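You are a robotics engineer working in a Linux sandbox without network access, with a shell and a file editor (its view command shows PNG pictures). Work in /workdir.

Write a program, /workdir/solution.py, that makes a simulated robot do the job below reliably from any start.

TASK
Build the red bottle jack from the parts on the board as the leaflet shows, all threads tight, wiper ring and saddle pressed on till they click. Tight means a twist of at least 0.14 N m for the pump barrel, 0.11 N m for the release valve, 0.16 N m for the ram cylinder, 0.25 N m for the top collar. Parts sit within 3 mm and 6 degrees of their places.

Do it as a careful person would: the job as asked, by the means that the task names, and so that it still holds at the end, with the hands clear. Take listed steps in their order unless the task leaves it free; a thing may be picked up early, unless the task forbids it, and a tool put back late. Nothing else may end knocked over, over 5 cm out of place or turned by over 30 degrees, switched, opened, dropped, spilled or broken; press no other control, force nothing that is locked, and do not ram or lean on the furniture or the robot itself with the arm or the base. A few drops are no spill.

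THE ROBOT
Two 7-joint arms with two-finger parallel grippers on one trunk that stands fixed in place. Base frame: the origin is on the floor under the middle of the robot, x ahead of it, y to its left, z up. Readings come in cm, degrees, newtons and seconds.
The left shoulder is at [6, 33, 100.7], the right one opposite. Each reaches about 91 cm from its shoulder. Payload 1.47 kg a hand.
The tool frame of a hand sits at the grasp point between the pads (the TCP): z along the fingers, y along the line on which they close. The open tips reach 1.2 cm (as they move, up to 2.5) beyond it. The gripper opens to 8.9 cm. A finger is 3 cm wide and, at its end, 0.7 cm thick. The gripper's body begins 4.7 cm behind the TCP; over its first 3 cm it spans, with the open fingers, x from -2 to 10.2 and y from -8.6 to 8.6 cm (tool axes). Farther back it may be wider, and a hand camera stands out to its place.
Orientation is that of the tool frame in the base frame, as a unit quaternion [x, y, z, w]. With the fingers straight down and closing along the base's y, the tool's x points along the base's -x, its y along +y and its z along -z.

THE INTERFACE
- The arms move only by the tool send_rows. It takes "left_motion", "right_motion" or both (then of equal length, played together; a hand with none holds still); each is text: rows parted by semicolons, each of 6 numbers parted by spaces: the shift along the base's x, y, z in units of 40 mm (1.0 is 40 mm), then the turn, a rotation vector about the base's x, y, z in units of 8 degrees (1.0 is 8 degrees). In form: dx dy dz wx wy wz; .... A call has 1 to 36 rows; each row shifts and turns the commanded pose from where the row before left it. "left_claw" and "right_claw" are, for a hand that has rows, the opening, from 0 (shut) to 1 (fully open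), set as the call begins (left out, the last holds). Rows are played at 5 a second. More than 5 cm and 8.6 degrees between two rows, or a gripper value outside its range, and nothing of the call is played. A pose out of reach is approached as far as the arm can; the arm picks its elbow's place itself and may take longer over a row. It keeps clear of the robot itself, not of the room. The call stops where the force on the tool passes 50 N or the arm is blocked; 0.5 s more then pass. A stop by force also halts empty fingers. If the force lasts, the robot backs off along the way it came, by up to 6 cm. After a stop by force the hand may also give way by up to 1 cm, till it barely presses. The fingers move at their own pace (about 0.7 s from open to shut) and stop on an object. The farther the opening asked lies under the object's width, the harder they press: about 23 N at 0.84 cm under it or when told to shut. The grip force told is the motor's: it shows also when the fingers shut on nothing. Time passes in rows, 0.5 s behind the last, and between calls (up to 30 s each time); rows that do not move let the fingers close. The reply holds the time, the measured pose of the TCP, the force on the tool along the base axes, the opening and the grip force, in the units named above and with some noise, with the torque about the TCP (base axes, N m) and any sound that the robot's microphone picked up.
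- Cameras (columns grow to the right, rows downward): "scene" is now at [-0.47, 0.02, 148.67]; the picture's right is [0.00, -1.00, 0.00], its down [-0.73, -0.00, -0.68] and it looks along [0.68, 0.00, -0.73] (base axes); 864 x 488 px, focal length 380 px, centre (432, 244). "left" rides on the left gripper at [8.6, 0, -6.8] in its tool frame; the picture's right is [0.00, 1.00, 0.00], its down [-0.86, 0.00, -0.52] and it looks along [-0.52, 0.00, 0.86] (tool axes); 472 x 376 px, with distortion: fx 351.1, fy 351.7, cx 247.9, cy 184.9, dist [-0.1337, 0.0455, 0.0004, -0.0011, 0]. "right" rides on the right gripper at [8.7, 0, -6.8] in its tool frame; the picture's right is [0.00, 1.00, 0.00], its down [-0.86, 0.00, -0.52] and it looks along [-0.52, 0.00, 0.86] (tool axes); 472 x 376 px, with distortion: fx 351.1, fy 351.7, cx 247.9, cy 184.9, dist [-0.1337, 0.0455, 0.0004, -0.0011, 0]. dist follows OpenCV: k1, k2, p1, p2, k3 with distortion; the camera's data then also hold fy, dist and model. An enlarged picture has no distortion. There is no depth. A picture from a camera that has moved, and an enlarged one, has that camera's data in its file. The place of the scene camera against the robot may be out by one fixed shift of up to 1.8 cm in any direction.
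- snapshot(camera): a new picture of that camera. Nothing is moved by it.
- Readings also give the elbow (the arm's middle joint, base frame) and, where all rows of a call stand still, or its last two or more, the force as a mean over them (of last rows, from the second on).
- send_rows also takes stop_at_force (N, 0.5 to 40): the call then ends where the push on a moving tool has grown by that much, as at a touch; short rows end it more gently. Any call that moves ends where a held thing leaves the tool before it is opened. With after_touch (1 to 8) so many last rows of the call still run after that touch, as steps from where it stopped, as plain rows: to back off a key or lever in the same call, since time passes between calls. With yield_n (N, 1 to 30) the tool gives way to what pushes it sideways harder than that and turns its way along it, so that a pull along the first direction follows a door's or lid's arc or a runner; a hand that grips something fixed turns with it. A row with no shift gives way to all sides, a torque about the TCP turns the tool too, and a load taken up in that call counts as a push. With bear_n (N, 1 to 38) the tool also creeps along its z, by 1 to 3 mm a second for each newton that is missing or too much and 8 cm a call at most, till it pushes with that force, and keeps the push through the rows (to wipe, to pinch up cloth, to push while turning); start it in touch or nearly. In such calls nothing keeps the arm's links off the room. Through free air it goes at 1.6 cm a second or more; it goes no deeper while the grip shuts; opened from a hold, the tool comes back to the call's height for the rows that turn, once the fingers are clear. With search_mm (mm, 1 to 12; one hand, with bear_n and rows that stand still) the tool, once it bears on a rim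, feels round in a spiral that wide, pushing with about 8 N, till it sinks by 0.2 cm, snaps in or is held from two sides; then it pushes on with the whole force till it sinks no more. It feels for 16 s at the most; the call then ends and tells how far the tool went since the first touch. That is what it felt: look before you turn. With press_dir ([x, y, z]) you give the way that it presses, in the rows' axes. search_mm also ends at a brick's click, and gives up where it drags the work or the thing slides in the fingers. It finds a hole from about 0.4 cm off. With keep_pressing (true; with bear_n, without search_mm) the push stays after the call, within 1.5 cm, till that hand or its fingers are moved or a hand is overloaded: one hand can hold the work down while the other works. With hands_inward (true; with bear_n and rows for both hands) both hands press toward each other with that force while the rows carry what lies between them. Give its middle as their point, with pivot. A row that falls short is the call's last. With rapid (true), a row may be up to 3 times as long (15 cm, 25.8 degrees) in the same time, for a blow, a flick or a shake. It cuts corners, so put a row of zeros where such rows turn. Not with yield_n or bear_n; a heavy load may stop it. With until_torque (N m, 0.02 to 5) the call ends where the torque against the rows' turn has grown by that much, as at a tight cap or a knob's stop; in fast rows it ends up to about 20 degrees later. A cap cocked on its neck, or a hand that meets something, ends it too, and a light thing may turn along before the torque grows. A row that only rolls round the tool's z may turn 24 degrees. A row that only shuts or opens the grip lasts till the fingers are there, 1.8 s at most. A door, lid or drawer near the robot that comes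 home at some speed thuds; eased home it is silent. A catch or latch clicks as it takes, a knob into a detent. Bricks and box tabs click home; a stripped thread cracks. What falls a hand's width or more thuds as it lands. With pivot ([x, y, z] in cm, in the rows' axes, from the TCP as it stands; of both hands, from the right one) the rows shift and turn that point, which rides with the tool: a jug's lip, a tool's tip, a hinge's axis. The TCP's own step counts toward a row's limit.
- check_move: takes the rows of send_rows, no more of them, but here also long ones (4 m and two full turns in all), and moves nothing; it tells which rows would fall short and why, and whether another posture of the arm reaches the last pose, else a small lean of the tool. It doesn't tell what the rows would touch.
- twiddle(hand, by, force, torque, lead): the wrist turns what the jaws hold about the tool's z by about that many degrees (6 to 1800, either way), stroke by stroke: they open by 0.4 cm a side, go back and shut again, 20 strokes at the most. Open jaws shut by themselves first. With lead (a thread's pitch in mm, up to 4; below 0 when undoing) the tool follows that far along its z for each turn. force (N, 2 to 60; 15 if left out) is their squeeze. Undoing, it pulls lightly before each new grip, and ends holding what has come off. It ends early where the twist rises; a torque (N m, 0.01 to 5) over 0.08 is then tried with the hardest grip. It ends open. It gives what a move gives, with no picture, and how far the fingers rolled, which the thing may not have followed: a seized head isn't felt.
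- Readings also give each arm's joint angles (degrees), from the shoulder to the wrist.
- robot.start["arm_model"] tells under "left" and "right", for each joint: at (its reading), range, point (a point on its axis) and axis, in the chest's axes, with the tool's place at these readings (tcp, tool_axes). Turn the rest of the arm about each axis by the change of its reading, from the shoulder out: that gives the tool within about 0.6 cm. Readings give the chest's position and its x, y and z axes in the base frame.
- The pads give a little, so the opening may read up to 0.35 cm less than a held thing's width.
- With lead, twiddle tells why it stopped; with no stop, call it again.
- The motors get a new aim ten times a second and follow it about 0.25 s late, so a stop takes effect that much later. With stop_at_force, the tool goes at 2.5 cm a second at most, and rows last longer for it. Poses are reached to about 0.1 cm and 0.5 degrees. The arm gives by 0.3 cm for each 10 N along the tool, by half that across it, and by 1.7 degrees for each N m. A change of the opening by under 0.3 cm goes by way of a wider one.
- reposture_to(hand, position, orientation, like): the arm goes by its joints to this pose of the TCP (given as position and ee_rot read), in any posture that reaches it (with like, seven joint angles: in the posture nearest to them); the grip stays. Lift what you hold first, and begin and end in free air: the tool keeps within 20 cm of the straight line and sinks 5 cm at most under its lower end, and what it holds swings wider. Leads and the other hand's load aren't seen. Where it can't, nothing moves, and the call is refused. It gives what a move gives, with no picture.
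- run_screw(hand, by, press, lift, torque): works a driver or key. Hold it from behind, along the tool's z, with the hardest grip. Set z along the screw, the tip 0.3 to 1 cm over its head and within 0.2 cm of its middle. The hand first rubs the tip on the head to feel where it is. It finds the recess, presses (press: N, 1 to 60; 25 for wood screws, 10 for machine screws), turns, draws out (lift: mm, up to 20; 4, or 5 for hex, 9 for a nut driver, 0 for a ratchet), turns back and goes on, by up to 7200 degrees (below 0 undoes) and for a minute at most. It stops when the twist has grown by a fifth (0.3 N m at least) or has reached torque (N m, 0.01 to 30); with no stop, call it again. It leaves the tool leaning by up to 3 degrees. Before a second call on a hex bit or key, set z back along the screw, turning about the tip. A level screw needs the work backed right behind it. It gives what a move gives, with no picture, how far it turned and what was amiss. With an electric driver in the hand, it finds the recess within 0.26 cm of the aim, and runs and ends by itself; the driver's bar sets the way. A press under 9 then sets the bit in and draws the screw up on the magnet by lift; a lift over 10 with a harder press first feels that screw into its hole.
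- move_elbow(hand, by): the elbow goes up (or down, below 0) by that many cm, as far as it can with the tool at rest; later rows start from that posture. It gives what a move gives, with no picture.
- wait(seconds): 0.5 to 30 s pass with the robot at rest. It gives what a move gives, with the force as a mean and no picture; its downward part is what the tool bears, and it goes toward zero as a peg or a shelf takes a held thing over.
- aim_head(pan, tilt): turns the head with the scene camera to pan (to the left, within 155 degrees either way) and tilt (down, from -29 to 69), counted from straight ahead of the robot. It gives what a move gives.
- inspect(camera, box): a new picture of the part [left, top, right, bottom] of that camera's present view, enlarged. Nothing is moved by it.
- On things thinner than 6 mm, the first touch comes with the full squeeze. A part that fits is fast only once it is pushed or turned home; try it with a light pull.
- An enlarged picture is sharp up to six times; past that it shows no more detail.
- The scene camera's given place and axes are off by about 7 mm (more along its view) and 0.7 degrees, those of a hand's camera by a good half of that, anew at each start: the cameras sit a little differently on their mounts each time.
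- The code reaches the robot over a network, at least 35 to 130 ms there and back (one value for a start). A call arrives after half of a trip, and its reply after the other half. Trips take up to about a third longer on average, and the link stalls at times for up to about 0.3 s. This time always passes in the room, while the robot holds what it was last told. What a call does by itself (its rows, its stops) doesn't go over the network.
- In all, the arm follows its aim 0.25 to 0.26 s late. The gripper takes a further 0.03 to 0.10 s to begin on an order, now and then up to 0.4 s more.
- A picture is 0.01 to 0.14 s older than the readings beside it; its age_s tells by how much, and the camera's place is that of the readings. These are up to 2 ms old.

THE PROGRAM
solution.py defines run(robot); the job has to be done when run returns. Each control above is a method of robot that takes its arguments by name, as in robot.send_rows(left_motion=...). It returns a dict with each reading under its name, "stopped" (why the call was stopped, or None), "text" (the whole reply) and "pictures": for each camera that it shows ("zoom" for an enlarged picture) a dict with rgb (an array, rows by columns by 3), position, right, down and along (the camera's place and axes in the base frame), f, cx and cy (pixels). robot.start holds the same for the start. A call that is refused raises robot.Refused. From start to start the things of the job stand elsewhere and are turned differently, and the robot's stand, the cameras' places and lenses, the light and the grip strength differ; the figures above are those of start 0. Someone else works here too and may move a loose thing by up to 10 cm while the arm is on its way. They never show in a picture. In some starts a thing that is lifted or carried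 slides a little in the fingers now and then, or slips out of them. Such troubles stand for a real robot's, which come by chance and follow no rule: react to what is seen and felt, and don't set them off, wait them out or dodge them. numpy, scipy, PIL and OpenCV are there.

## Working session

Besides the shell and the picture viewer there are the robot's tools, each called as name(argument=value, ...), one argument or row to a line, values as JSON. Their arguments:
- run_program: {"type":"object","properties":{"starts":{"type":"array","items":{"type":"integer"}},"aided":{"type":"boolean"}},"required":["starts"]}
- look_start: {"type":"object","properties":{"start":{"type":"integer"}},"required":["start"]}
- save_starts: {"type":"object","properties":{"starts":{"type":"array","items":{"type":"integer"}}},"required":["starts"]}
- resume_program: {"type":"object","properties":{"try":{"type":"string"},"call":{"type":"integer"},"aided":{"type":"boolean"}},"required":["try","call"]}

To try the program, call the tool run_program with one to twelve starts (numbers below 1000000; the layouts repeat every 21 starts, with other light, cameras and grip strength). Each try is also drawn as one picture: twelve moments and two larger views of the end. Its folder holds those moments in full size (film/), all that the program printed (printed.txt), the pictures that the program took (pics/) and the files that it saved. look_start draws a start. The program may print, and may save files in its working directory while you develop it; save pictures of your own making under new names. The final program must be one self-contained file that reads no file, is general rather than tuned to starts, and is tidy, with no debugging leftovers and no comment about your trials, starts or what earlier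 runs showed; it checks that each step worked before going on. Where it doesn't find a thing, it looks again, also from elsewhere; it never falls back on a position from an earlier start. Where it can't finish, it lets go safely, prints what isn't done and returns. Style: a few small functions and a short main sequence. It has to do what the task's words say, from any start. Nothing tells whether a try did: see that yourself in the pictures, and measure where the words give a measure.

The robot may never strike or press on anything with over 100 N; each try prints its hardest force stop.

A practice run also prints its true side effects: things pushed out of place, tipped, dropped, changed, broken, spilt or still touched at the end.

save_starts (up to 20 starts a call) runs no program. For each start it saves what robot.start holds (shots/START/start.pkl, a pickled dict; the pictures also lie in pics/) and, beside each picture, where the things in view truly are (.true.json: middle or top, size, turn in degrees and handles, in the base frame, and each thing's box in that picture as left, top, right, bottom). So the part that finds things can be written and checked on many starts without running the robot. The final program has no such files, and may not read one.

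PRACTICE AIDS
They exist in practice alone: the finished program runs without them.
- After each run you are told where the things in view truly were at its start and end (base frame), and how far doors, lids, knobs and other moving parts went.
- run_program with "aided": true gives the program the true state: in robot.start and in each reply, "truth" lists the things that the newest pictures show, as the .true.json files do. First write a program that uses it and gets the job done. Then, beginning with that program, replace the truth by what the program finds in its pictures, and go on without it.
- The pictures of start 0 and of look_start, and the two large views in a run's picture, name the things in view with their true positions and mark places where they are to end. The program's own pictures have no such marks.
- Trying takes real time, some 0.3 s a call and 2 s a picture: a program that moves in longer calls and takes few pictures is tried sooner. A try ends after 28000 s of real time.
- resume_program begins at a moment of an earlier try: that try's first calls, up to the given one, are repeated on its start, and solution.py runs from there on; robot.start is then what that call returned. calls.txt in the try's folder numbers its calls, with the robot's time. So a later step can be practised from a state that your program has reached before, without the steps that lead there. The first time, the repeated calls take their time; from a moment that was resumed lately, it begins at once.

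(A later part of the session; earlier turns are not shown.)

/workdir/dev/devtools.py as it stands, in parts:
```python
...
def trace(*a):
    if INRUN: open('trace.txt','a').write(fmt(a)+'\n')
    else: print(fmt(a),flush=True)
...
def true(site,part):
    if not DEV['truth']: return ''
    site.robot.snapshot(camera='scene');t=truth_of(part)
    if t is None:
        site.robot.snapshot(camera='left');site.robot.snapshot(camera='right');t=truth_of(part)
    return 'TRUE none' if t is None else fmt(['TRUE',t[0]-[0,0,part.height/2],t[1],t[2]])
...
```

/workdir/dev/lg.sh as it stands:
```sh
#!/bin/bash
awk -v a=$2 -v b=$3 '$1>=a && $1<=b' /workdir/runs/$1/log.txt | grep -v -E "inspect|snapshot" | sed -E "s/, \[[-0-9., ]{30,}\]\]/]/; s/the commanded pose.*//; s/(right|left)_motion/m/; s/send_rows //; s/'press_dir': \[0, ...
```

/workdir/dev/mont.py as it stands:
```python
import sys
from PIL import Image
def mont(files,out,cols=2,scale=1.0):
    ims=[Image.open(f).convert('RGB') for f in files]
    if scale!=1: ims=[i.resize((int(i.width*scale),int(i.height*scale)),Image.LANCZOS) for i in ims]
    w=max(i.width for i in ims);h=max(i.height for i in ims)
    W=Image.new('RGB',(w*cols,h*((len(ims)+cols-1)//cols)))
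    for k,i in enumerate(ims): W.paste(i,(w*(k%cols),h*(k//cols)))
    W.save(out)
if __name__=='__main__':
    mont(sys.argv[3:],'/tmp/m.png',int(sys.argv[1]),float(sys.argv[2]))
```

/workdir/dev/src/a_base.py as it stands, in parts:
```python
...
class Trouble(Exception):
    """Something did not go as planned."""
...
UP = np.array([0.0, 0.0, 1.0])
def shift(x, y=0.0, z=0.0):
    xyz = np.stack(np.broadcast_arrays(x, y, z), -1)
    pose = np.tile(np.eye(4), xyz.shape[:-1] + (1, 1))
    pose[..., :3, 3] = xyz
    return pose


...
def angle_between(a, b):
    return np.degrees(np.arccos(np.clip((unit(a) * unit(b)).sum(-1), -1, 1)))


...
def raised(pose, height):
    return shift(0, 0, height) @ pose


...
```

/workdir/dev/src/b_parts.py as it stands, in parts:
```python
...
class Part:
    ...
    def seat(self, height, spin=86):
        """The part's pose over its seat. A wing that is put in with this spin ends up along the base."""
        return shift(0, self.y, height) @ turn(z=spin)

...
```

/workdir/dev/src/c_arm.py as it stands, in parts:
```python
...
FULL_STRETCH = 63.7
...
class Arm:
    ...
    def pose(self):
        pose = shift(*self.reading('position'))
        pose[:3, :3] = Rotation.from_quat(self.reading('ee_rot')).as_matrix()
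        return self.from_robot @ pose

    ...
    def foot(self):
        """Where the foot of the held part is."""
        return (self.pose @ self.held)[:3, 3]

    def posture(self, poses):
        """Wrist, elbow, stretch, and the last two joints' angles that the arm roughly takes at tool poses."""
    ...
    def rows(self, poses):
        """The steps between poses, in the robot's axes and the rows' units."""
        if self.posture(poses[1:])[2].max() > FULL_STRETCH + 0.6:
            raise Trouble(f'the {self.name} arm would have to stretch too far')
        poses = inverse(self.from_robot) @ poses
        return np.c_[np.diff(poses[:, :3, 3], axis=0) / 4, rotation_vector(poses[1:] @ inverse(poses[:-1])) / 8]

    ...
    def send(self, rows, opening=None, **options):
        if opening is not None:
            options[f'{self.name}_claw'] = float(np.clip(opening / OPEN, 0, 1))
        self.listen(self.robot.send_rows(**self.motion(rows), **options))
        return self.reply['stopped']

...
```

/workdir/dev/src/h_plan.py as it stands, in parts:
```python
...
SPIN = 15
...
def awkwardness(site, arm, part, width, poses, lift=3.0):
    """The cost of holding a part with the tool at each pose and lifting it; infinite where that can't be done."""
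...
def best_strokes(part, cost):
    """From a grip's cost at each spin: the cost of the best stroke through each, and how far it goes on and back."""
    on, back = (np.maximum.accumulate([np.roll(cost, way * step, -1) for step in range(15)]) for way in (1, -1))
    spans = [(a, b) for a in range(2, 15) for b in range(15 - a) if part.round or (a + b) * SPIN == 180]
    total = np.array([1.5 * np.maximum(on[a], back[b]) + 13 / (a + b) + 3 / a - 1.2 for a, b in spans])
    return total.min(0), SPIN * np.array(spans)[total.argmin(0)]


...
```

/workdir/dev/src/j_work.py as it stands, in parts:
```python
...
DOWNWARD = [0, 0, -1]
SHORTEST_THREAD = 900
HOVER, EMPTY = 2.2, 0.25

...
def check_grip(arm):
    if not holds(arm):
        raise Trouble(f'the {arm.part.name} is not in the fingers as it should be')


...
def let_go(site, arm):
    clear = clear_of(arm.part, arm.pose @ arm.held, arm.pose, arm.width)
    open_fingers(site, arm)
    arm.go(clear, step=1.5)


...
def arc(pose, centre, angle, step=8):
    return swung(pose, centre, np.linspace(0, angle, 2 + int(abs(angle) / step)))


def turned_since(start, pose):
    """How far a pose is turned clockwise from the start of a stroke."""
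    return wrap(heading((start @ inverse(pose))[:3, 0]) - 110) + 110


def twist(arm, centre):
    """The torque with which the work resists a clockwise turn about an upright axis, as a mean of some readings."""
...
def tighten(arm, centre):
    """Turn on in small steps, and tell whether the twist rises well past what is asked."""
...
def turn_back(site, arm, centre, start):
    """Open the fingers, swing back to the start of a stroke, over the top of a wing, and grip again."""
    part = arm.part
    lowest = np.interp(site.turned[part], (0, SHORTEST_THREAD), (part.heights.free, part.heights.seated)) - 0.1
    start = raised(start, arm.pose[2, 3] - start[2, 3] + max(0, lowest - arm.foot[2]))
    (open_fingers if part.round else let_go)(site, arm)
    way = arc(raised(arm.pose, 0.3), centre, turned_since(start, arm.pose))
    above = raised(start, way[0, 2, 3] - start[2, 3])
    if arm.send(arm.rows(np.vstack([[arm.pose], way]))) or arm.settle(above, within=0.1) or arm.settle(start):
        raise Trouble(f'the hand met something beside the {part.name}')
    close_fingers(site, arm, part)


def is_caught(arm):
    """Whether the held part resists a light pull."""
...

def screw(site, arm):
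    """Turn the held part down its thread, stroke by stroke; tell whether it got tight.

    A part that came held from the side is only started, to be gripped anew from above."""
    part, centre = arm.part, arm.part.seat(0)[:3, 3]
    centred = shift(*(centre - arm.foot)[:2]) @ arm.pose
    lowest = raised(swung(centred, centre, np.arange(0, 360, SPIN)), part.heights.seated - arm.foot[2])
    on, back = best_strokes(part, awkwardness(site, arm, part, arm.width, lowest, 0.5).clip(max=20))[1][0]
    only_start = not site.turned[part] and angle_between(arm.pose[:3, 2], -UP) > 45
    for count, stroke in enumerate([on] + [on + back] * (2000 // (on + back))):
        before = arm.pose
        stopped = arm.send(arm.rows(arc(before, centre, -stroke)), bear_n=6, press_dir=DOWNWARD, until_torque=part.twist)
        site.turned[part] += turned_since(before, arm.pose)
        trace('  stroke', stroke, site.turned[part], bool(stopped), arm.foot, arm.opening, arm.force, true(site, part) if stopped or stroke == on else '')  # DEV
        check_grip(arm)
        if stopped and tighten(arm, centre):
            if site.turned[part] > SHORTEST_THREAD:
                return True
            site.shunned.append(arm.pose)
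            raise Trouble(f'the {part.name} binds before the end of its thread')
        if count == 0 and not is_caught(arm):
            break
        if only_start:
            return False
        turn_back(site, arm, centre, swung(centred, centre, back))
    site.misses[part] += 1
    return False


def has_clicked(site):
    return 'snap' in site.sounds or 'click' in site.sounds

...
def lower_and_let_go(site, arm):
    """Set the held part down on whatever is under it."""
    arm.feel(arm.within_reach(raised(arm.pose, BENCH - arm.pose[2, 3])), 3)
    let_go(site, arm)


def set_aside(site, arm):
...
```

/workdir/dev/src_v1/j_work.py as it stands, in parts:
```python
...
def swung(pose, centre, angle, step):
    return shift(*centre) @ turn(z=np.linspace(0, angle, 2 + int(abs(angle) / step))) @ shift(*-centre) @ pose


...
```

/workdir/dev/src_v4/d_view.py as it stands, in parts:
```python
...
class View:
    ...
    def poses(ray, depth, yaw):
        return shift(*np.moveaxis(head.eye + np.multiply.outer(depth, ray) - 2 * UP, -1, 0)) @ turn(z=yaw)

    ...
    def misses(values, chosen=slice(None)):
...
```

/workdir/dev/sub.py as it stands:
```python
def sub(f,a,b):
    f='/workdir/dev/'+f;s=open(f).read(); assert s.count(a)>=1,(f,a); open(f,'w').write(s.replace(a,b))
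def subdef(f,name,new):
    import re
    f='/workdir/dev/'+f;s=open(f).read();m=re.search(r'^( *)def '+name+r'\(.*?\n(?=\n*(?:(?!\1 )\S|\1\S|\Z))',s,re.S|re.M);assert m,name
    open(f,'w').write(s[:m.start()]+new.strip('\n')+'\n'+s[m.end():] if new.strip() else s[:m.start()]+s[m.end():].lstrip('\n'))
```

View /tmp/m.png

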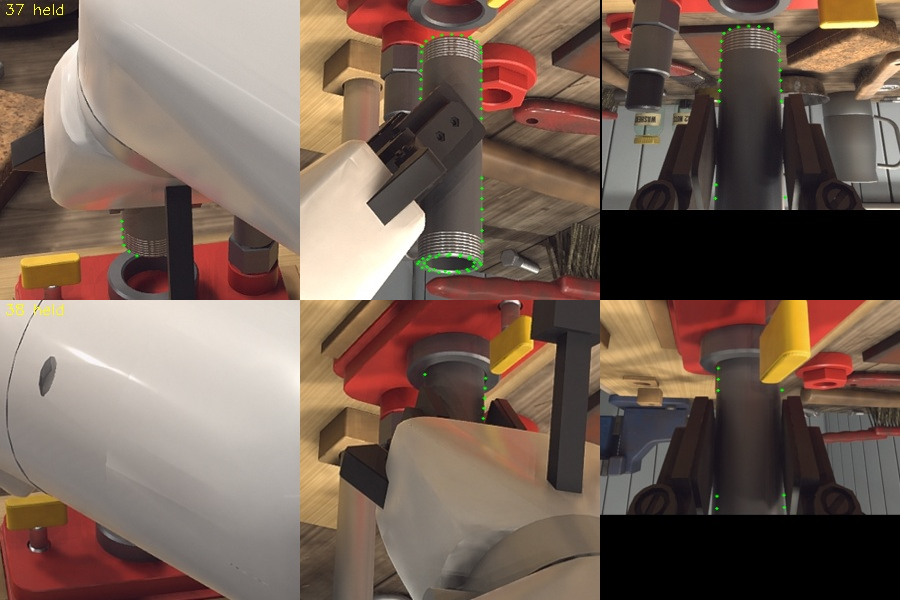

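```bash
cd /workdir/runs; for r in 02[5-9]_start* 030_start*; do [ -f $r/trace.txt ] && awk -v r=$r '/pitch/{cur=$0} /stroke/{st=$0} /tighten/{ if (cur ~ /^ram cyl/) {split(cur,a," "); print r, a[3], a[5], a[8], "|", substr(st,9,60), "|", substr($0,10,80)}}' $r/trace.txt; done; ls 030_start45
```

```text
028_start35 right -0.0 2.41 | 210 1083.88 True [0.03 0.08 1.77] 2.89 [-0.7 0.9 0.4] TRUE [ | [0.17 0.22 0.22 0.25] [-0.6 -0. -0.1]
028_start44 left -0.0 2.41 | 210 1072.26 True [0.06 0.03 1.82] 2.88 [-1.2 1.2 -0.5] TRUE  | [0.18 0.2 0.24] [-0.3 -0.6 0.4]
028_start50 left -20.0 3.45 | 150 1085.49 True [0.09 0.01 1.74] 2.91 [-0.2 0.9 1.5] TRUE [ | [0.22 0.23 0.23] [ 0. -0.3 -0.3]
028_start52 left -0.0 2.41 | 210 1069.79 True [0.06 0.01 1.7 ] 2.88 [ 1. -0.3 0.3] TRUE [ | [0.18 0.21 0.16 0.27] [ 1. -0.7 0.2]
028_start53 right -0.0 2.41 | 210 1077.13 True [0.02 0.06 1.94] 2.9 [1.3 0.2 1. ] TRUE [-0 | [0.19 0.18 0.24] [-3. -1.1 0. ]
028_start58 right -30.0 3.57 | 165 1074.88 True [ 0.06 -0.02 1.98] 2.92 [-0. 0.4 0.5] TRUE  | [0.35] [-2.3 -0.6 0. ]
030_start47 left -0.0 2.41 | 210 1070.48 True [-0.02 -0.04 2.28] 2.92 [-0.6 -1. 0.6] TRUE | [0.2 0.22 0.26] [-0.1 -0.4 -0.4]
030_start48 left -30.0 3.69 | 135 1098.09 True [0.1 0.08 1.8 ] 2.89 [-0.4 -0.1 1.1] TRUE [ | [0.2 0.23] [ 2.6 -0.6 0.3]
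030_start55 left -0.0 2.41 | 210 1066.28 True [ 0.05 -0.04 2.15] 2.89 [-0.2 0.9 0.4] TRUE | [0.2 0.22 0.25] [-0.9 2.4 0.4]
030_start59 left -0.0 2.58 | 210 1066.71 True [ 0.06 -0.07 2. ] 2.85 [1. 0.8 1.5] TRUE [  | [0.21 0.23] [-0.2 0.4 -0.1]
030_start60 left -0.0 2.41 | 210 1077.92 True [0.13 0.02 1.84] 2.9 [ 0.78 -0.64 0.1 ] TRU | [0.2 0.14 0.25] [-0.28 0.14 0.3 ]
030_start71 left -20.0 3.39 | 150 1078.33 True [-0.04 -0.02 1.88] 2.87 [1.2 1.2 0.9] TRUE  | [0.24] [0.7 0.5 0.9]
calls.txt
film
film.png
log.txt
ov
pics
printed.txt
solution.py
state0.pkl
state1.pkl
state2.pkl
state3.pkl
state4.pkl
trace.txt
```

```bash
cd /workdir/runs; for p in "pump barrel" "top collar" "release"; do echo $p; for r in 02[5-9]_start* 030_start*; do [ -f $r/trace.txt ] && awk -v r=$r -v p="^$p" '/pitch/{cur=$0} /stroke/{st=$0} /tighten/{ if (cur ~ p) {split(cur,a," "); print substr(r,10), a[3], a[5], a[8], "|", substr(st,9,12), "|", substr($0,10,80)}}' $r/trace.txt; done; done
```

```text
pump barrel
35 right 10.0 3.3 | 135 1075.38  | [0.13 0.12 0.17 0.17 0.18 0.21 0.17 0.17] [ 2.2 0.3 -0.9]
44 left -10.0 3.58 | 135 1078.52  | [0.18 0.15 0.1 0.11 0.08 0.04 0.05 0.03] [ 3. -0.7 -0.5]
44 left -10.0 3.58 | 135 1102.78  | [0.16 0.18 0.25] [-0.5 1. 0.4]
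50 right 10.0 4.43 | 150 1151.38  | [0.25] [ 1. -0.9 -0.3]
52 right -0.0 3.31 | 120 1079.19  | [0.14 0.12 0.15 0.19 0.15 0.22] [1. 0.3 0.3]
53 right 10.0 3.25 | 135 1073.65  | [0.09 0.1 0.11 0.16 0.14 0.14 0.15 0.2 ] [ 1.2 -0.4 0.6]
58 right 20.0 6.85 | 90 1080.69 T | [0.17 0.23] [-2. -2.9 1.5]
45 right -0.0 3.51 | 135 1063.41  | [0.1 0.16 0.18 0.13 0.18 0.24] [0.4 2.6 0.4]
47 right 10.0 3.41 | 165 1080.17  | [0.18 0.14 0.22] [0.8 0.4 0.9]
48 right -0.0 3.82 | 120 1112.71  | [0.13 0.17 0.19 0.21 0.06 0.21 0.12 0.17 0.16 0.15 0.09 0.09] [-1.7 -0.6 3.5]
55 left -10.0 3.83 | 120 1138.14  | [0.1 0.16 0.2 0.2 0.18 0.23] [-0.2 1.3 -0.5]
59 right -0.0 3.31 | 135 1070.21  | [0.17 0.17 0.19 0.2 0.19 0.23] [-2.4 0.6 0.8]
60 left -20.0 3.31 | 150 1119.02  | [0.22] [-0.64 1.63 0.6 ]
71 right 10.0 5.21 | 150 1100.13  | [0.14 0.18 0.15 0.2 0.26] [-1.5 -3.4 1.2]
top collar
35 right -0.0 3.43 | 210 1455.73  | [0.25 0.32 0.24 0.37] [-1.4 -0.7 -2.8]
44 left -0.0 3.45 | 210 1457.15  | [0.22 0.3 0.26 0.36] [-0.2 -0.5 0. ]
50 right -0.0 3.83 | 210 1451.6 T | [0.26 0.27 0.33] [ 0.2 0.6 -0.1]
52 right -30.0 5.03 | 135 1469.31  | [0.27 0.29 0.31 0.41] [ 1.1 -1. 2.4]
53 right -0.0 3.42 | 210 1455.86  | [0.24 0.25 0.3 0.28 0.23 0.07 0.27 0.35] [-0.6 -0.4 1.6]
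58 right -20.0 4.75 | 135 1461.05  | [0.37] [ 0.1 -0.7 -0.6]
47 right -10.0 4.73 | 150 1461.09  | [0.27 0.28 0.32 0.37] [-1.8 -1.6 3.9]
48 right -30.0 5.9 | 120 1462.81  | [0.26 0.34] [ 3.1 -0.5 0.2]
55 left -20.0 4.52 | 165 1469.94  | [0.2 0.07 0.14 0.25 0.33] [-1.8 -0. 0. ]
59 right -10.0 4.2 | 150 1463.33  | [ 0.18 0.18 0.04 -0.03 0.26 0.28 0.33] [-0.3 -0.1 2.2]
60 left -0.0 3.57 | 210 1459.7 T | [0.18 0.19 0.23 0.27 0.35] [ 0.07 -1.48 0.3 ]
71 right -0.0 3.76 | 210 1456.16  | [0.25 0.27 0.31 0.33] [-0.5 0.2 -3.9]
release
35 right -0.0 3.0 | 180 1066.46  | [0.09 0.12 0.13 0.14 0.14 0.19] [-0.1 0.1 0. ]
44 left -0.0 3.0 | 180 1067.08  | [0.11 0.12 0.12 0.14 0.17 0.18] [ 0. -0.2 0. ]
50 left -0.0 3.0 | 180 1067.67  | [0.1 0.15 0.16 0.17 0.15 0.18] [ 0.9 -0.1 -0.1]
52 left -10.0 9.66 | 180 1073.97  | [0.06 0.21] [1. 0.7 3.7]
53 left -0.0 3.0 | 180 1067.68  | [0.09 0.13 0.14 0.16 0.16 0.16 0.19] [ 0.3 -0.1 0.7]
58 right -0.0 3.23 | 180 1065.47  | [0.11 0.14 0.11 0.15 0.16 0.16 0.16 0.17] [1.7 2.3 2. ]
45 right -0.0 3.2 | 180 1067.6 T | [0.12 0.12 0.13 0.14 0.15 0.16 0.18] [ 0. -1.3 -0.8]
47 right -20.0 5.01 | 180 1142.43  | [0.04 0.09 0.08 0.1 0.08 0.13 0.11 0.06 0.15 0.17 0.17 0.19] [-0.5 -0.5 -0.2]
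48 left -0.0 3.51 | 180 1065.57  | [0.12 0.12 0.12 0.15 0.16 0.18 0.12 0.19] [-3.6 -0.4 -0.2]
55 left -20.0 3.34 | 180 1077.88  | [0.28] [-0.1 -0. 0.4]
59 left -0.0 3.0 | 180 1069.29  | [0.11 0.11 0.11 0.14 0.15 0.16 0.17 0.18] [1.5 0.1 2.5]
60 left -0.0 3.0 | 180 1067.54  | [0.12 0.13 0.16 0.15 0.17 0.18 0.16 0.17 0.14 0.29] [1.56 2.69 0.2 ]
71 left -0.0 3.0 | 180 1066.54  | [0.1 0.1 0.12 0.14 0.18] [0.6 0.2 1.2]
```

```bash
cd /workdir/dev; cp -r src src_v5; cat > t.py <<'EOF'
from sub import *
sub('src/c_arm.py',"""        if self.posture(poses[1:])[2].max() > FULL_STRETCH + 0.6:
""","""        stretch = self.posture(poses)[2]
        if stretch.max() > max(FULL_STRETCH + 0.6, stretch[0] + 0.1):
""")
subdef('src/j_work.py','tighten','''def tighten(arm, centre, room):
    """Turn on in small steps, as far as there is room, and tell whether the twist rises well past what is asked."""
    step, twists = 3 if arm.part.round else 1.5, [0]
    while len(twists) <= min(12, 1 + room / step) and max(twists) < arm.part.twist + 0.07:
        arm.send(arm.rows(arc(arm.pose, centre, -step, 2)))
        twists.append(twist(arm, centre))
    trace('   tighten', np.array(twists[1:]), arm.force)  # DEV
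    return max(twists) > arm.part.twist + 0.07 or sum(sorted(twists)[-3:]) / 3 > arm.part.twist + 0.035
''')
subdef('src/j_work.py','screw','''def screw(site, arm):
    """Turn the held part down its thread, stroke by stroke; tell whether it got tight.

    A part that came held from the side is only started, to be gripped anew from above."""
    part, centre, stops = arm.part, arm.part.seat(0)[:3, 3], 0
    centred = shift(*(centre - arm.foot)[:2]) @ arm.pose
    lowest = raised(swung(centred, centre, np.arange(0, 360, SPIN)), part.heights.seated - arm.foot[2])
    on, back = best_strokes(part, awkwardness(site, arm, part, arm.width, lowest, 0.5).clip(max=20))[1][0]
    only_start = not site.turned[part] and angle_between(arm.pose[:3, 2], -UP) > 35
    for count, stroke in enumerate([on] + [on + back] * (2000 // (on + back))):
        before = arm.pose
        stopped = arm.send(arm.rows(arc(before, centre, -stroke)), bear_n=6, press_dir=DOWNWARD, until_torque=part.twist)
        site.turned[part] += turned_since(before, arm.pose)
        stops += bool(stopped)
        trace('  stroke', stroke, site.turned[part], bool(stopped), arm.foot, arm.opening, arm.force, true(site, part) if stopped or count == 0 else '')  # DEV
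        check_grip(arm)
        if stopped and tighten(arm, centre, stroke - turned_since(before, arm.pose)):
            if site.turned[part] > SHORTEST_THREAD:
                return True
            site.shunned.append(arm.pose)
            raise Trouble(f'the {part.name} binds before the end of its thread')
        if count == 0 and not is_caught(arm):
            site.misses[part] += 1
            return False
        if only_start:
            return False
        if stops > 2:
            break
        turn_back(site, arm, centre, swung(centred, centre, back))
    raise Trouble(f'the fingers slide round the {part.name}')
''')
sub('src/j_work.py',"""BENCH - arm.pose[2, 3])), 3)
    let_go(site, arm)
""","""BENCH - arm.pose[2, 3])), 3)
    with contextlib.suppress(Trouble):
        let_go(site, arm)
""")
EOF
python t.py; cd ../runs; for s in 47 48 59 60; do echo == $s; cat 030_start$s/printed.txt | grep -v "is fitted"; done; grep -n -B6 -A12 "TROUBLE the fingers did not close" 030_start48/trace.txt | cut -c1-170
```

```text
== 47
Trying again, as the left arm did not get there (stopped in row 5 (left hand): the held thing left the tool; the commanded pose is now the measured one).
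The release valve slipped out of the fingers.
Looking for the release valve.
Trying again, as the release valve is no longer where it was.
Trying again, as the release valve is not in the fingers as it should be.
Trying again, as the right arm did not get there (stopped in row 7 (right hand): the held thing left the tool; the commanded pose is now the measured one).
The top collar slipped out of the fingers.
Looking for the top collar.
== 48
Trying again, as the check valve is no longer where it was.
Looking for the check valve.
Trying again, as the fingers did not close on the top collar.
== 59
Looking for the top collar.
== 60
Trying again, as the saddle does not come up.
The saddle slipped out of the fingers.
Trying again, as the left arm did not get there (stopped in row 6 (left hand): the held thing left the tool; the commanded pose is now the measured one).
The saddle slipped out of the fingers.
Looking for the saddle.
166- stroke 120 479.8 False [ 0.09 -0.01 12.74] 5.5 [2.8 0.8 6.7] TRUE [ 0.08 -0. 12.6 ] 0 87.0
167- stroke 120 599.66 False [ 0.08 -0.05 12.66] 5.51 [3.2 1. 7.3] TRUE [-0.02 -0. 12.6 ] 0 -33.0
168- stroke 120 719.57 False [-0. -0.01 12.6 ] 5.54 [2.9 0.7 6.7] TRUE [-0.02 -0. 12.5 ] 0 -152.0
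169- stroke 120 839.29 False [ 0.05 -0.02 12.56] 5.53 [-0.9 0.3 5.6] TRUE [-0.02 -0. 12.5 ] 0 88.0
170- stroke 120 959.4 False [ 0.03 -0.03 12.56] 5.51 [2.5 1. 5.8] TRUE [-0.02 -0. 12.4 ] 0 -31.0
171- stroke 120 1079.41 False [ 0.01 -0.03 12.6 ] 5.47 [0.8 0.2 7.3] TRUE [-0.02 -0. 12.4 ] 0 -151.0
172:TROUBLE the fingers did not close on the top collar call 1320
173- board check 0.67 [0.05 0.02] -0.03
174- #68 still slr 1.12 tilt 0.0 ERR [-0.06 0.03 0.03] 0
175-top collar right pitch -30.0 w 5.6 5.9 True t 1745.7 call 1334
176- shut 5.52 [ 4.4 0.3 -0.4] 27.8
177- pull True 0.01 [-0.7 -1.6 -6.7] 2
178- stroke 120 1199.39 False [ 0.04 0. 12.58] 5.52 [-0.4 -3.2 7.8] TRUE [ 0.08 -0. 12.3 ] 0 87.0
179- pull True 0.05 [-1.2 3. -8.9] 14
180- stroke 120 1319.19 False [ 0.03 0.03 12.6 ] 5.54 [-1.1 -1.4 5.9] TRUE [-0.02 -0. 12.3 ] 0 -33.0
181- stroke 120 1438.75 False [ 0.02 0.04 12.52] 5.51 [-0.5 0. 7. ] TRUE [-0.02 -0. 12.2 ] 0 -153.0
182- stroke 120 1462.81 True [ 0.02 0.06 12.48] 5.54 [-0.4 -0.1 0.2] TRUE [-0.02 -0. 12.2 ] 0 -177.0
183- tighten [0.26 0.34] [ 3.1 -0.5 0.2]
184- #69 seated slr 1.19 [0.02 0.06 0.04] tilt 0.0 ERR [0.04 0.07 0.03] 0
```

```bash
cd /workdir/dev; ./lg.sh 030_start48 1300 1321 130; cd ../runs; grep -n -A32 "STATE 3 " 030_start47/trace.txt | cut -c1-150; grep -n -A22 "STATE 10 " 030_start60/trace.txt | cut -c1-150
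```

```text
1300 t1704.3 {m: 16r bear_n: 6 until_torque: 0.25} [[65.99 -0.33 102.86] [2.5 1.0 5.8] [-0.09 -0.06 0.08] 5.51] []
1302 t1706.2 {m: 1r right_claw: 0.7303370786516854} [[65.99 -0.33 102.84] [-0.2 -0.4 0.1] [0.04 -0.02 0.02] 6.47] []
1303 t1709.9 {m: 16r} [[66.91 -2.17 102.56] [-0.2 0.8 -0.5] [0.01 0.01 -0.01] 6.47] []
1304 t1710.9 {m: 2r stop_at_force: 6} [[66.89 -2.25 103.33] [0.2 0.6 0.2] [-0.01 0.01 0.0] 6.46] []
1305 t1711.8 {m: 1r stop_at_force: 6} [[66.87 -2.2 103.08] [-0.1 0.0 0.7] [0.01 -0.01 0.02] 6.45] []
1306 t1712.6 {m: 1r stop_at_force: 6} [[66.99 -2.32 102.83] [-0.1 0.9 0.0] [-0.02 0.01 -0.03] 6.5] []
1307 t1713.3 {m: 1r stop_at_force: 6} [[66.99 -2.32 102.86] [0.4 -0.4 0.5] [-0.02 0.0 0.02] 6.5] []
1308 t1714.1 {m: 1r stop_at_force: 6} [[66.89 -2.22 102.91] [0.2 -0.2 0.8] [0.0 0.0 0.01] 6.5] []
1309 t1714.8 {m: 1r stop_at_force: 6} [[66.91 -2.21 102.9] [0.2 -0.2 0.1] [-0.01 0.0 0.01] 6.5] []
1310 t1716.3 {m: 1r right_claw: 0.0} [[66.94 -2.25 102.91] [2.5 1.4 1.1] [0.01 0.05 -0.03] 5.47] []
1311 t1720.0 {m: 16r bear_n: 6 until_torque: 0.25} [[65.97 -0.32 102.89] [0.8 0.2 7.3] [-0.19 0.05 0.05] 5.47] []
1313 t1721.5 {m: 1r right_claw: 0.7303370786516854} [[65.96 -0.32 102.88] [-0.4 -0.1 0.5] [0.0 0.03 -0.01] 6.53] []
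1314 t1725.2 {m: 16r} [[66.99 -2.26 102.69] [-0.6 -0.2 -0.3] [0.0 -0.03 0.0] 6.53] []
1315 t1726.2 {m: 2r stop_at_force: 6} [[66.91 -2.2 103.01] [0.2 -0.3 0.3] [-0.02 -0.03 0.01] 6.53] []
1316 t1726.9 {m: 1r stop_at_force: 6} [[66.92 -2.36 103.23] [0.0 0.6 0.2] [0.0 0.0 0.03] 6.53] []
1317 t1727.7 {m: 1r stop_at_force: 6} [[66.94 -2.26 103.24] [-0.2 0.4 -0.4] [0.0 -0.03 -0.01] 6.53] []
1318 t1728.6 {m: 2r stop_at_force: 6} [[66.93 -2.2 102.89] [0.1 0.2 0.2] [0.02 -0.03 -0.01] 6.53] []
1319 t1730.2 {m: 1r right_claw: 0.0} [[66.91 -2.6 103.75] [-5.9 -6.3 10.5] [-0.06 0.76 0.14] 4.17] []
1320 t1732.4 {m: 2r right_claw: 0.7303370786516854} [[66.94 -2.65 103.84] [-0.5 -0.9 -0.7] [0.03 0.02 0.01] 6.45] []
1321 t1733.4 {m: 2r} [[66.94 -2.64 103.84] [-0.3 0.3 -0.1] [0.01 0.01 -0.01] 6.45] []
57:STATE 3 call 413 t 582.3 cpu 84s rss 443MB
58- #26 still slr 1.22 tilt 0.0 ERR [ 0.05 0.01 -0. ] 0
59-release valve left pitch 20.0 w 0.6 9.14 True t 582.3 call 416
60- #27 take slr 1.18 [0.01 0.01 0. ] tilt 0.0 ERR [0.02 0. 0.03] 0
61- shut 0.69 [ 0.8 0.3 -0.1] 27.3
62-TROUBLE the left arm did not get there (stopped in row 5 (left hand): the held thing left the tool; the commanded pose is now the measured one) cal
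63- board check 0.63 [-0.01 0.01] 0.01
64- #28 still slr 0.32 tilt 180.0 ERR [ 2.7 -1.6 2.79] 94
65- #29 examine slr 0.18 tilt 180.0 ERR [ 2.89 -1.82 3.14] 94
66- #30 around slrlll 0.33 tilt 0.0 ERR [ 2.27 -2.08 1.78] 94
67- #31 tipped slrlll 0.34 tilt 0.0 ERR [ 2.26 -2.07 1.79] 94
68-calibration 4784 9281 0.3 [ 0.03 -0.07 0.03 -0.12 -0.04 -0.02 -0.04 -0.01 -0. -0.03 0.06 -0. 0.01 0.11 0.02 0.09 -0. -0.02]
69-board 0.65 [0.01 0.02 0.03]
70-board 0.65 [0.01 0.02 0.03]
71-board ERR [-0.02 -0.02 -0.01] 21
72-leaflet 0.59 [-1.2 55.49]
73- #32 examine slr 1.34 tilt 180.0 ERR [-0.02 0. 0.07] 0
74- #33 examine slr 1.19 tilt 0.0 ERR [ 0.02 -0.01 0.07] 0
75- #34 examine slr 0.83 tilt 0.0 ERR [-0. -0.02 0.03] 0
76- #35 around slrrrr 0.99 tilt 0.0
77- #36 examine slr 1.19 tilt 0.0 ERR [-0.02 -0.01 0.11] 0
78- #37 examine slr 1.21 tilt 90.0 ERR [-0.02 -0. 0.04] 94
79- #38 around slrlll 1.21 tilt 90.0 ERR [-0.01 -0. 0. ] 94
80- #39 examine slr 1.2 tilt 180.0 ERR [-0.02 0. 0.07] 0
81- #40 examine slr 1.17 tilt 0.0 ERR [ 0.03 -0. 0.07] 0
82- #41 examine slr 0.98 tilt 0.0 ERR [0.07 0.01 0.08] 0
83- #42 still slr 1.22 tilt 90.0 ERR [-0. -0. 0.03] 94
84-ram cylinder left pitch -0.0 w 3.0 2.02 False t 855.2 call 626
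85- #43 take slr 1.1 [ 0.02 0.02 -0. ] tilt 0.0 ERR [0.05 0.01 0.07] 0
86- shut 2.99 [-0.8 -0.7 0.3] 28.2
87- #44 held slr 0.65 [0. 0. 0.] 0.0 tilt 0.16 ERR [-0.06 -0.1 0.17] 0
88- put [0.17 0.06 0.16] [ 0. 0.8 -1.8] TRUE [ -6.83 -10.91 -0.01] 0 -156.0
89- board check 0.64 [-0.01 -0.01] 0.03
152:STATE 10 call 1084 t 1612.8 cpu 112s rss 446MB
153- #54 still slr 1.11 tilt 180.0 ERR [-0.05 -0.07 -0.01] 180
154-saddle left pitch 120.0 w 3.0 8.52 False t 1612.8 call 1087
155- #55 take slr 1.03 [ 0.02 -0.03 -0. ] tilt 180.0 ERR [-0.02 -0.1 -0.02] 180
156- shut 2.95 [-0.42 0.14 0.8 ] 24.2
157-TROUBLE the saddle does not come up call 1105
158- board check 0.67 [-0.02 -0.02] -0.03
159- #56 still slr 1.11 tilt 180.0 ERR [-0.1 -0.05 -0.01] 180
160-saddle left pitch 120.0 w 3.0 8.52 False t 1681.0 call 1120
161- #57 take slr 1.04 [-0.05 -0.14 -0. ] tilt 180.0 ERR [-0.09 -0.08 -0.02] 180
162- shut 2.97 [-0.57 0.57 0.2 ] 23.9
163-TROUBLE the left arm did not get there (stopped in row 6 (left hand): the held thing left the tool; the commanded pose is now the measured one) ca
164- board check 0.69 [-0. -0.05] -0.04
165- #58 still slr 0.25 tilt 42.71 ERR [-6.29 -2.78 -0.32] 53
166- #59 examine slr 0.22 tilt 42.71 ERR [-6.25 -3.14 -0.36] 53
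167- #60 around slrlll 0.09 tilt 137.73
168- #61 tipped slrlll 0.21 tilt 41.89
169-calibration 4097 8974 0.26 [ 0.03 -0.05 0.04 -0.03 -0.04 0.01 0.04 -0.19 0.06 -0.15 -0.1 0.16 -0.2 0.03 -0.09 -0.01 0.09 0.02]
170-board 0.67 [ 0.04 -0.07 -0.11]
171-board 0.67 [ 0.04 -0.07 -0.11]
172-board ERR [0.01 0.04 0.07] 21
173-leaflet 0.63 [-3.02 52.42]
174- #62 examine slr 1.02 tilt 52.87 ERR [-0.04 -0.09 -0.05] 53
```

```bash
cd /workdir/dev; ./lg.sh 030_start60 1098 1107 170;  ./lg.sh 030_start60 1130 1146 170; cd ../runs;  grep -A40 "STATE 10 " 030_start60/trace.txt | tail -17| cut -c1-150; cd ../dev; python mont.py 1 1 ../runs/030_start60/ov/055_take.jpg ../runs/030_start60/ov/057_take.jpg
```

```text
1099 t1646.4 {m: 2r stop_at_force: 6} [[69.37 29.2 91.83] [0.5 -0.1 0.5] [0.05 0.01 0.02] 3.82] []
1100 t1649.2 {m: 11r stop_at_force: 5} [[69.4 29.38 88.59] [-0.4 -0.4 -0.4] [0.02 0.01 -0.02] 3.82] []
1101 t1650.1 {m: 1r stop_at_force: 6} [[69.29 29.18 88.6] [-0.8 -0.8 -0.8] [0.04 -0.02 0.03] 3.82] []
1102 t1650.9 {m: 1r stop_at_force: 6} [[69.38 29.12 88.71] [0.0 0.5 -0.8] [-0.03 0.01 -0.01] 3.82] []
1103 t1651.7 {m: 1r stop_at_force: 6} [[69.32 29.19 88.72] [0.4 1.2 -0.2] [0.0 0.01 0.02] 3.82] []
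1104 t1652.8 {m: 1r left_claw: 0.0} [[69.31 29.19 88.73] [-0.4 -0.2 0.8] [0.02 0.01 0.02] 2.95] []
1105 t1655.1 {m: 6r stop_at_force: 10} [[69.27 29.13 91.45] [-0.6 -0.4 -0.1] [0.0 0.01 0.01] 0.0] [stopped in row 6 (left hand): the held thing left the tool; 
1106 t1656.1 {m: 2r} [[69.27 29.13 91.45] [-0.3 0.2 0.1] [0.0 0.0 0.04] 0.0] []
1107 t1658.5 {m: 9r stop_at_force: 7} [[69.34 29.08 95.41] [-0.6 0.5 0.7] [0.05 -0.01 0.0] 0.0] []
1133 t1715.2 {m: 1r stop_at_force: 6} [[69.39 29.01 92.0] [-0.3 -0.7 0.0] [-0.01 0.03 -0.01] 3.84] []
1134 t1716.0 {m: 1r stop_at_force: 6} [[69.46 29.07 91.99] [-0.2 -1.6 -0.1] [0.0 0.0 -0.05] 3.84] []
1135 t1716.8 {m: 1r stop_at_force: 6} [[69.35 29.02 91.87] [-0.8 -1.1 -0.7] [-0.01 0.01 0.0] 3.84] []
1136 t1719.7 {m: 11r stop_at_force: 5} [[69.41 29.01 88.69] [0.0 -0.7 -0.4] [0.04 0.01 0.01] 3.84] []
1137 t1720.5 {m: 1r stop_at_force: 6} [[69.33 29.1 88.67] [-1.3 -0.6 0.4] [-0.01 0.01 0.03] 3.84] []
1138 t1721.3 {m: 1r stop_at_force: 6} [[69.41 29.01 88.68] [0.8 1.0 -0.2] [0.0 0.07 0.02] 3.84] []
1139 t1722.1 {m: 1r stop_at_force: 6} [[69.39 29.05 88.64] [0.6 0.0 -1.0] [-0.02 0.0 -0.02] 3.84] []
1140 t1723.2 {m: 1r left_claw: 0.0} [[69.39 29.07 88.65] [-0.8 0.0 0.2] [-0.01 0.0 0.0] 2.97] []
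1141 t1725.0 {m: 6r stop_at_force: 10} [[69.22 29.07 91.22] [0.0 -0.1 -0.9] [-0.01 -0.03 -0.02] 2.97] []
1142 t1725.0 check_move {m: 25r}  [every row is in reach]
1143 t1726.3 {m: 2r} [[69.22 29.15 94.98] [0.7 0.5 -1.3] [-0.01 -0.03 -0.01] 2.97] []
1144 t1729.8 {m: 12r stop_at_force: 7} [[65.88 35.32 95.04] [0.3 1.0 -0.6] [0.06 -0.02 -0.03] 2.97] []
1145 t1731.8 {m: 11r stop_at_force: 7} [[64.56 37.87 94.99] [0.8 -0.3 -0.6] [-0.02 -0.02 0.04] 0.0] [stopped in row 6 (left hand): the held thing left the tool; 
1146 t1732.9 {m: 2r} [[64.56 37.83 95.0] [0.8 0.1 -0.2] [0.0 -0.02 0.0] 0.0] []
calibration 4097 8974 0.26 [ 0.03 -0.05 0.04 -0.03 -0.04 0.01 0.04 -0.19 0.06 -0.15 -0.1 0.16 -0.2 0.03 -0.09 -0.01 0.09 0.02]
board 0.67 [ 0.04 -0.07 -0.11]
board 0.67 [ 0.04 -0.07 -0.11]
board ERR [0.01 0.04 0.07] 21
leaflet 0.63 [-3.02 52.42]
 #62 examine slr 1.02 tilt 52.87 ERR [-0.04 -0.09 -0.05] 53
 #63 around slrlll 1.05 tilt 51.44
 #64 still slr 1.02 tilt 52.76 ERR [-0.04 -0.09 -0.03] 53
saddle left pitch -50.0 w 3.0 3.97 True t 1951.0 call 1308
 #65 take slr 0.97 [ 0.05 0.03 -0. ] tilt 51.44 ERR [-0.01 -0.02 0.01] 53
 shut 3.01 [-0.85 0.28 -0.4 ] 23.6
 #66 held slr 0.58 [0. 0. 0.] 0.0 tilt 0.25 ERR [ 0.02 -0.03 0.07] 1
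 entered False [ 0.02 0.07 15.76] [ 0. -0.28 -0.2 ]
 SOUND 1344 ['heard: snap', "stopped in row 4 (left hand): the force on the tool changed by as much as was asked; the commanded pose now lies on the r
 lowered [-0.02 -0.01 15.19] [ 2.97 -0.85 -0.4 ] 
 #67 seated slr 1.05 [ 0.05 -0.05 0. ] tilt 0.0 ERR [ 0.06 -0.05 -0.12] 0
END 2036.9 11 cpu 157s rss 484MB
```

```bash
cd /workdir/dev; cat > t.py <<'EOF'
from sub import *
sub('src/j_work.py',"""    lowest = np.interp(site.turned[part], (0, SHORTEST_THREAD), (part.heights.free, part.heights.seated)) - 0.1
    start = raised(start, arm.pose[2, 3] - start[2, 3] + max(0, lowest - arm.foot[2]))
""","""    height = max(part.heights.seated, part.heights.free - LEAD * site.turned[part] / 360)
    start = raised(start, height - (start @ arm.held)[2, 3])
""")
sub('src/j_work.py',"SHORTEST_THREAD = 900\n","LEAD, SHORTEST_THREAD = 0.15, 900\n")
EOF
python t.py; ./build.sh dev; cat src/z_dev.py
```

```text
1819 ../solution.py
exec(open('/workdir/dev/devtools.py').read())  # DEV
```

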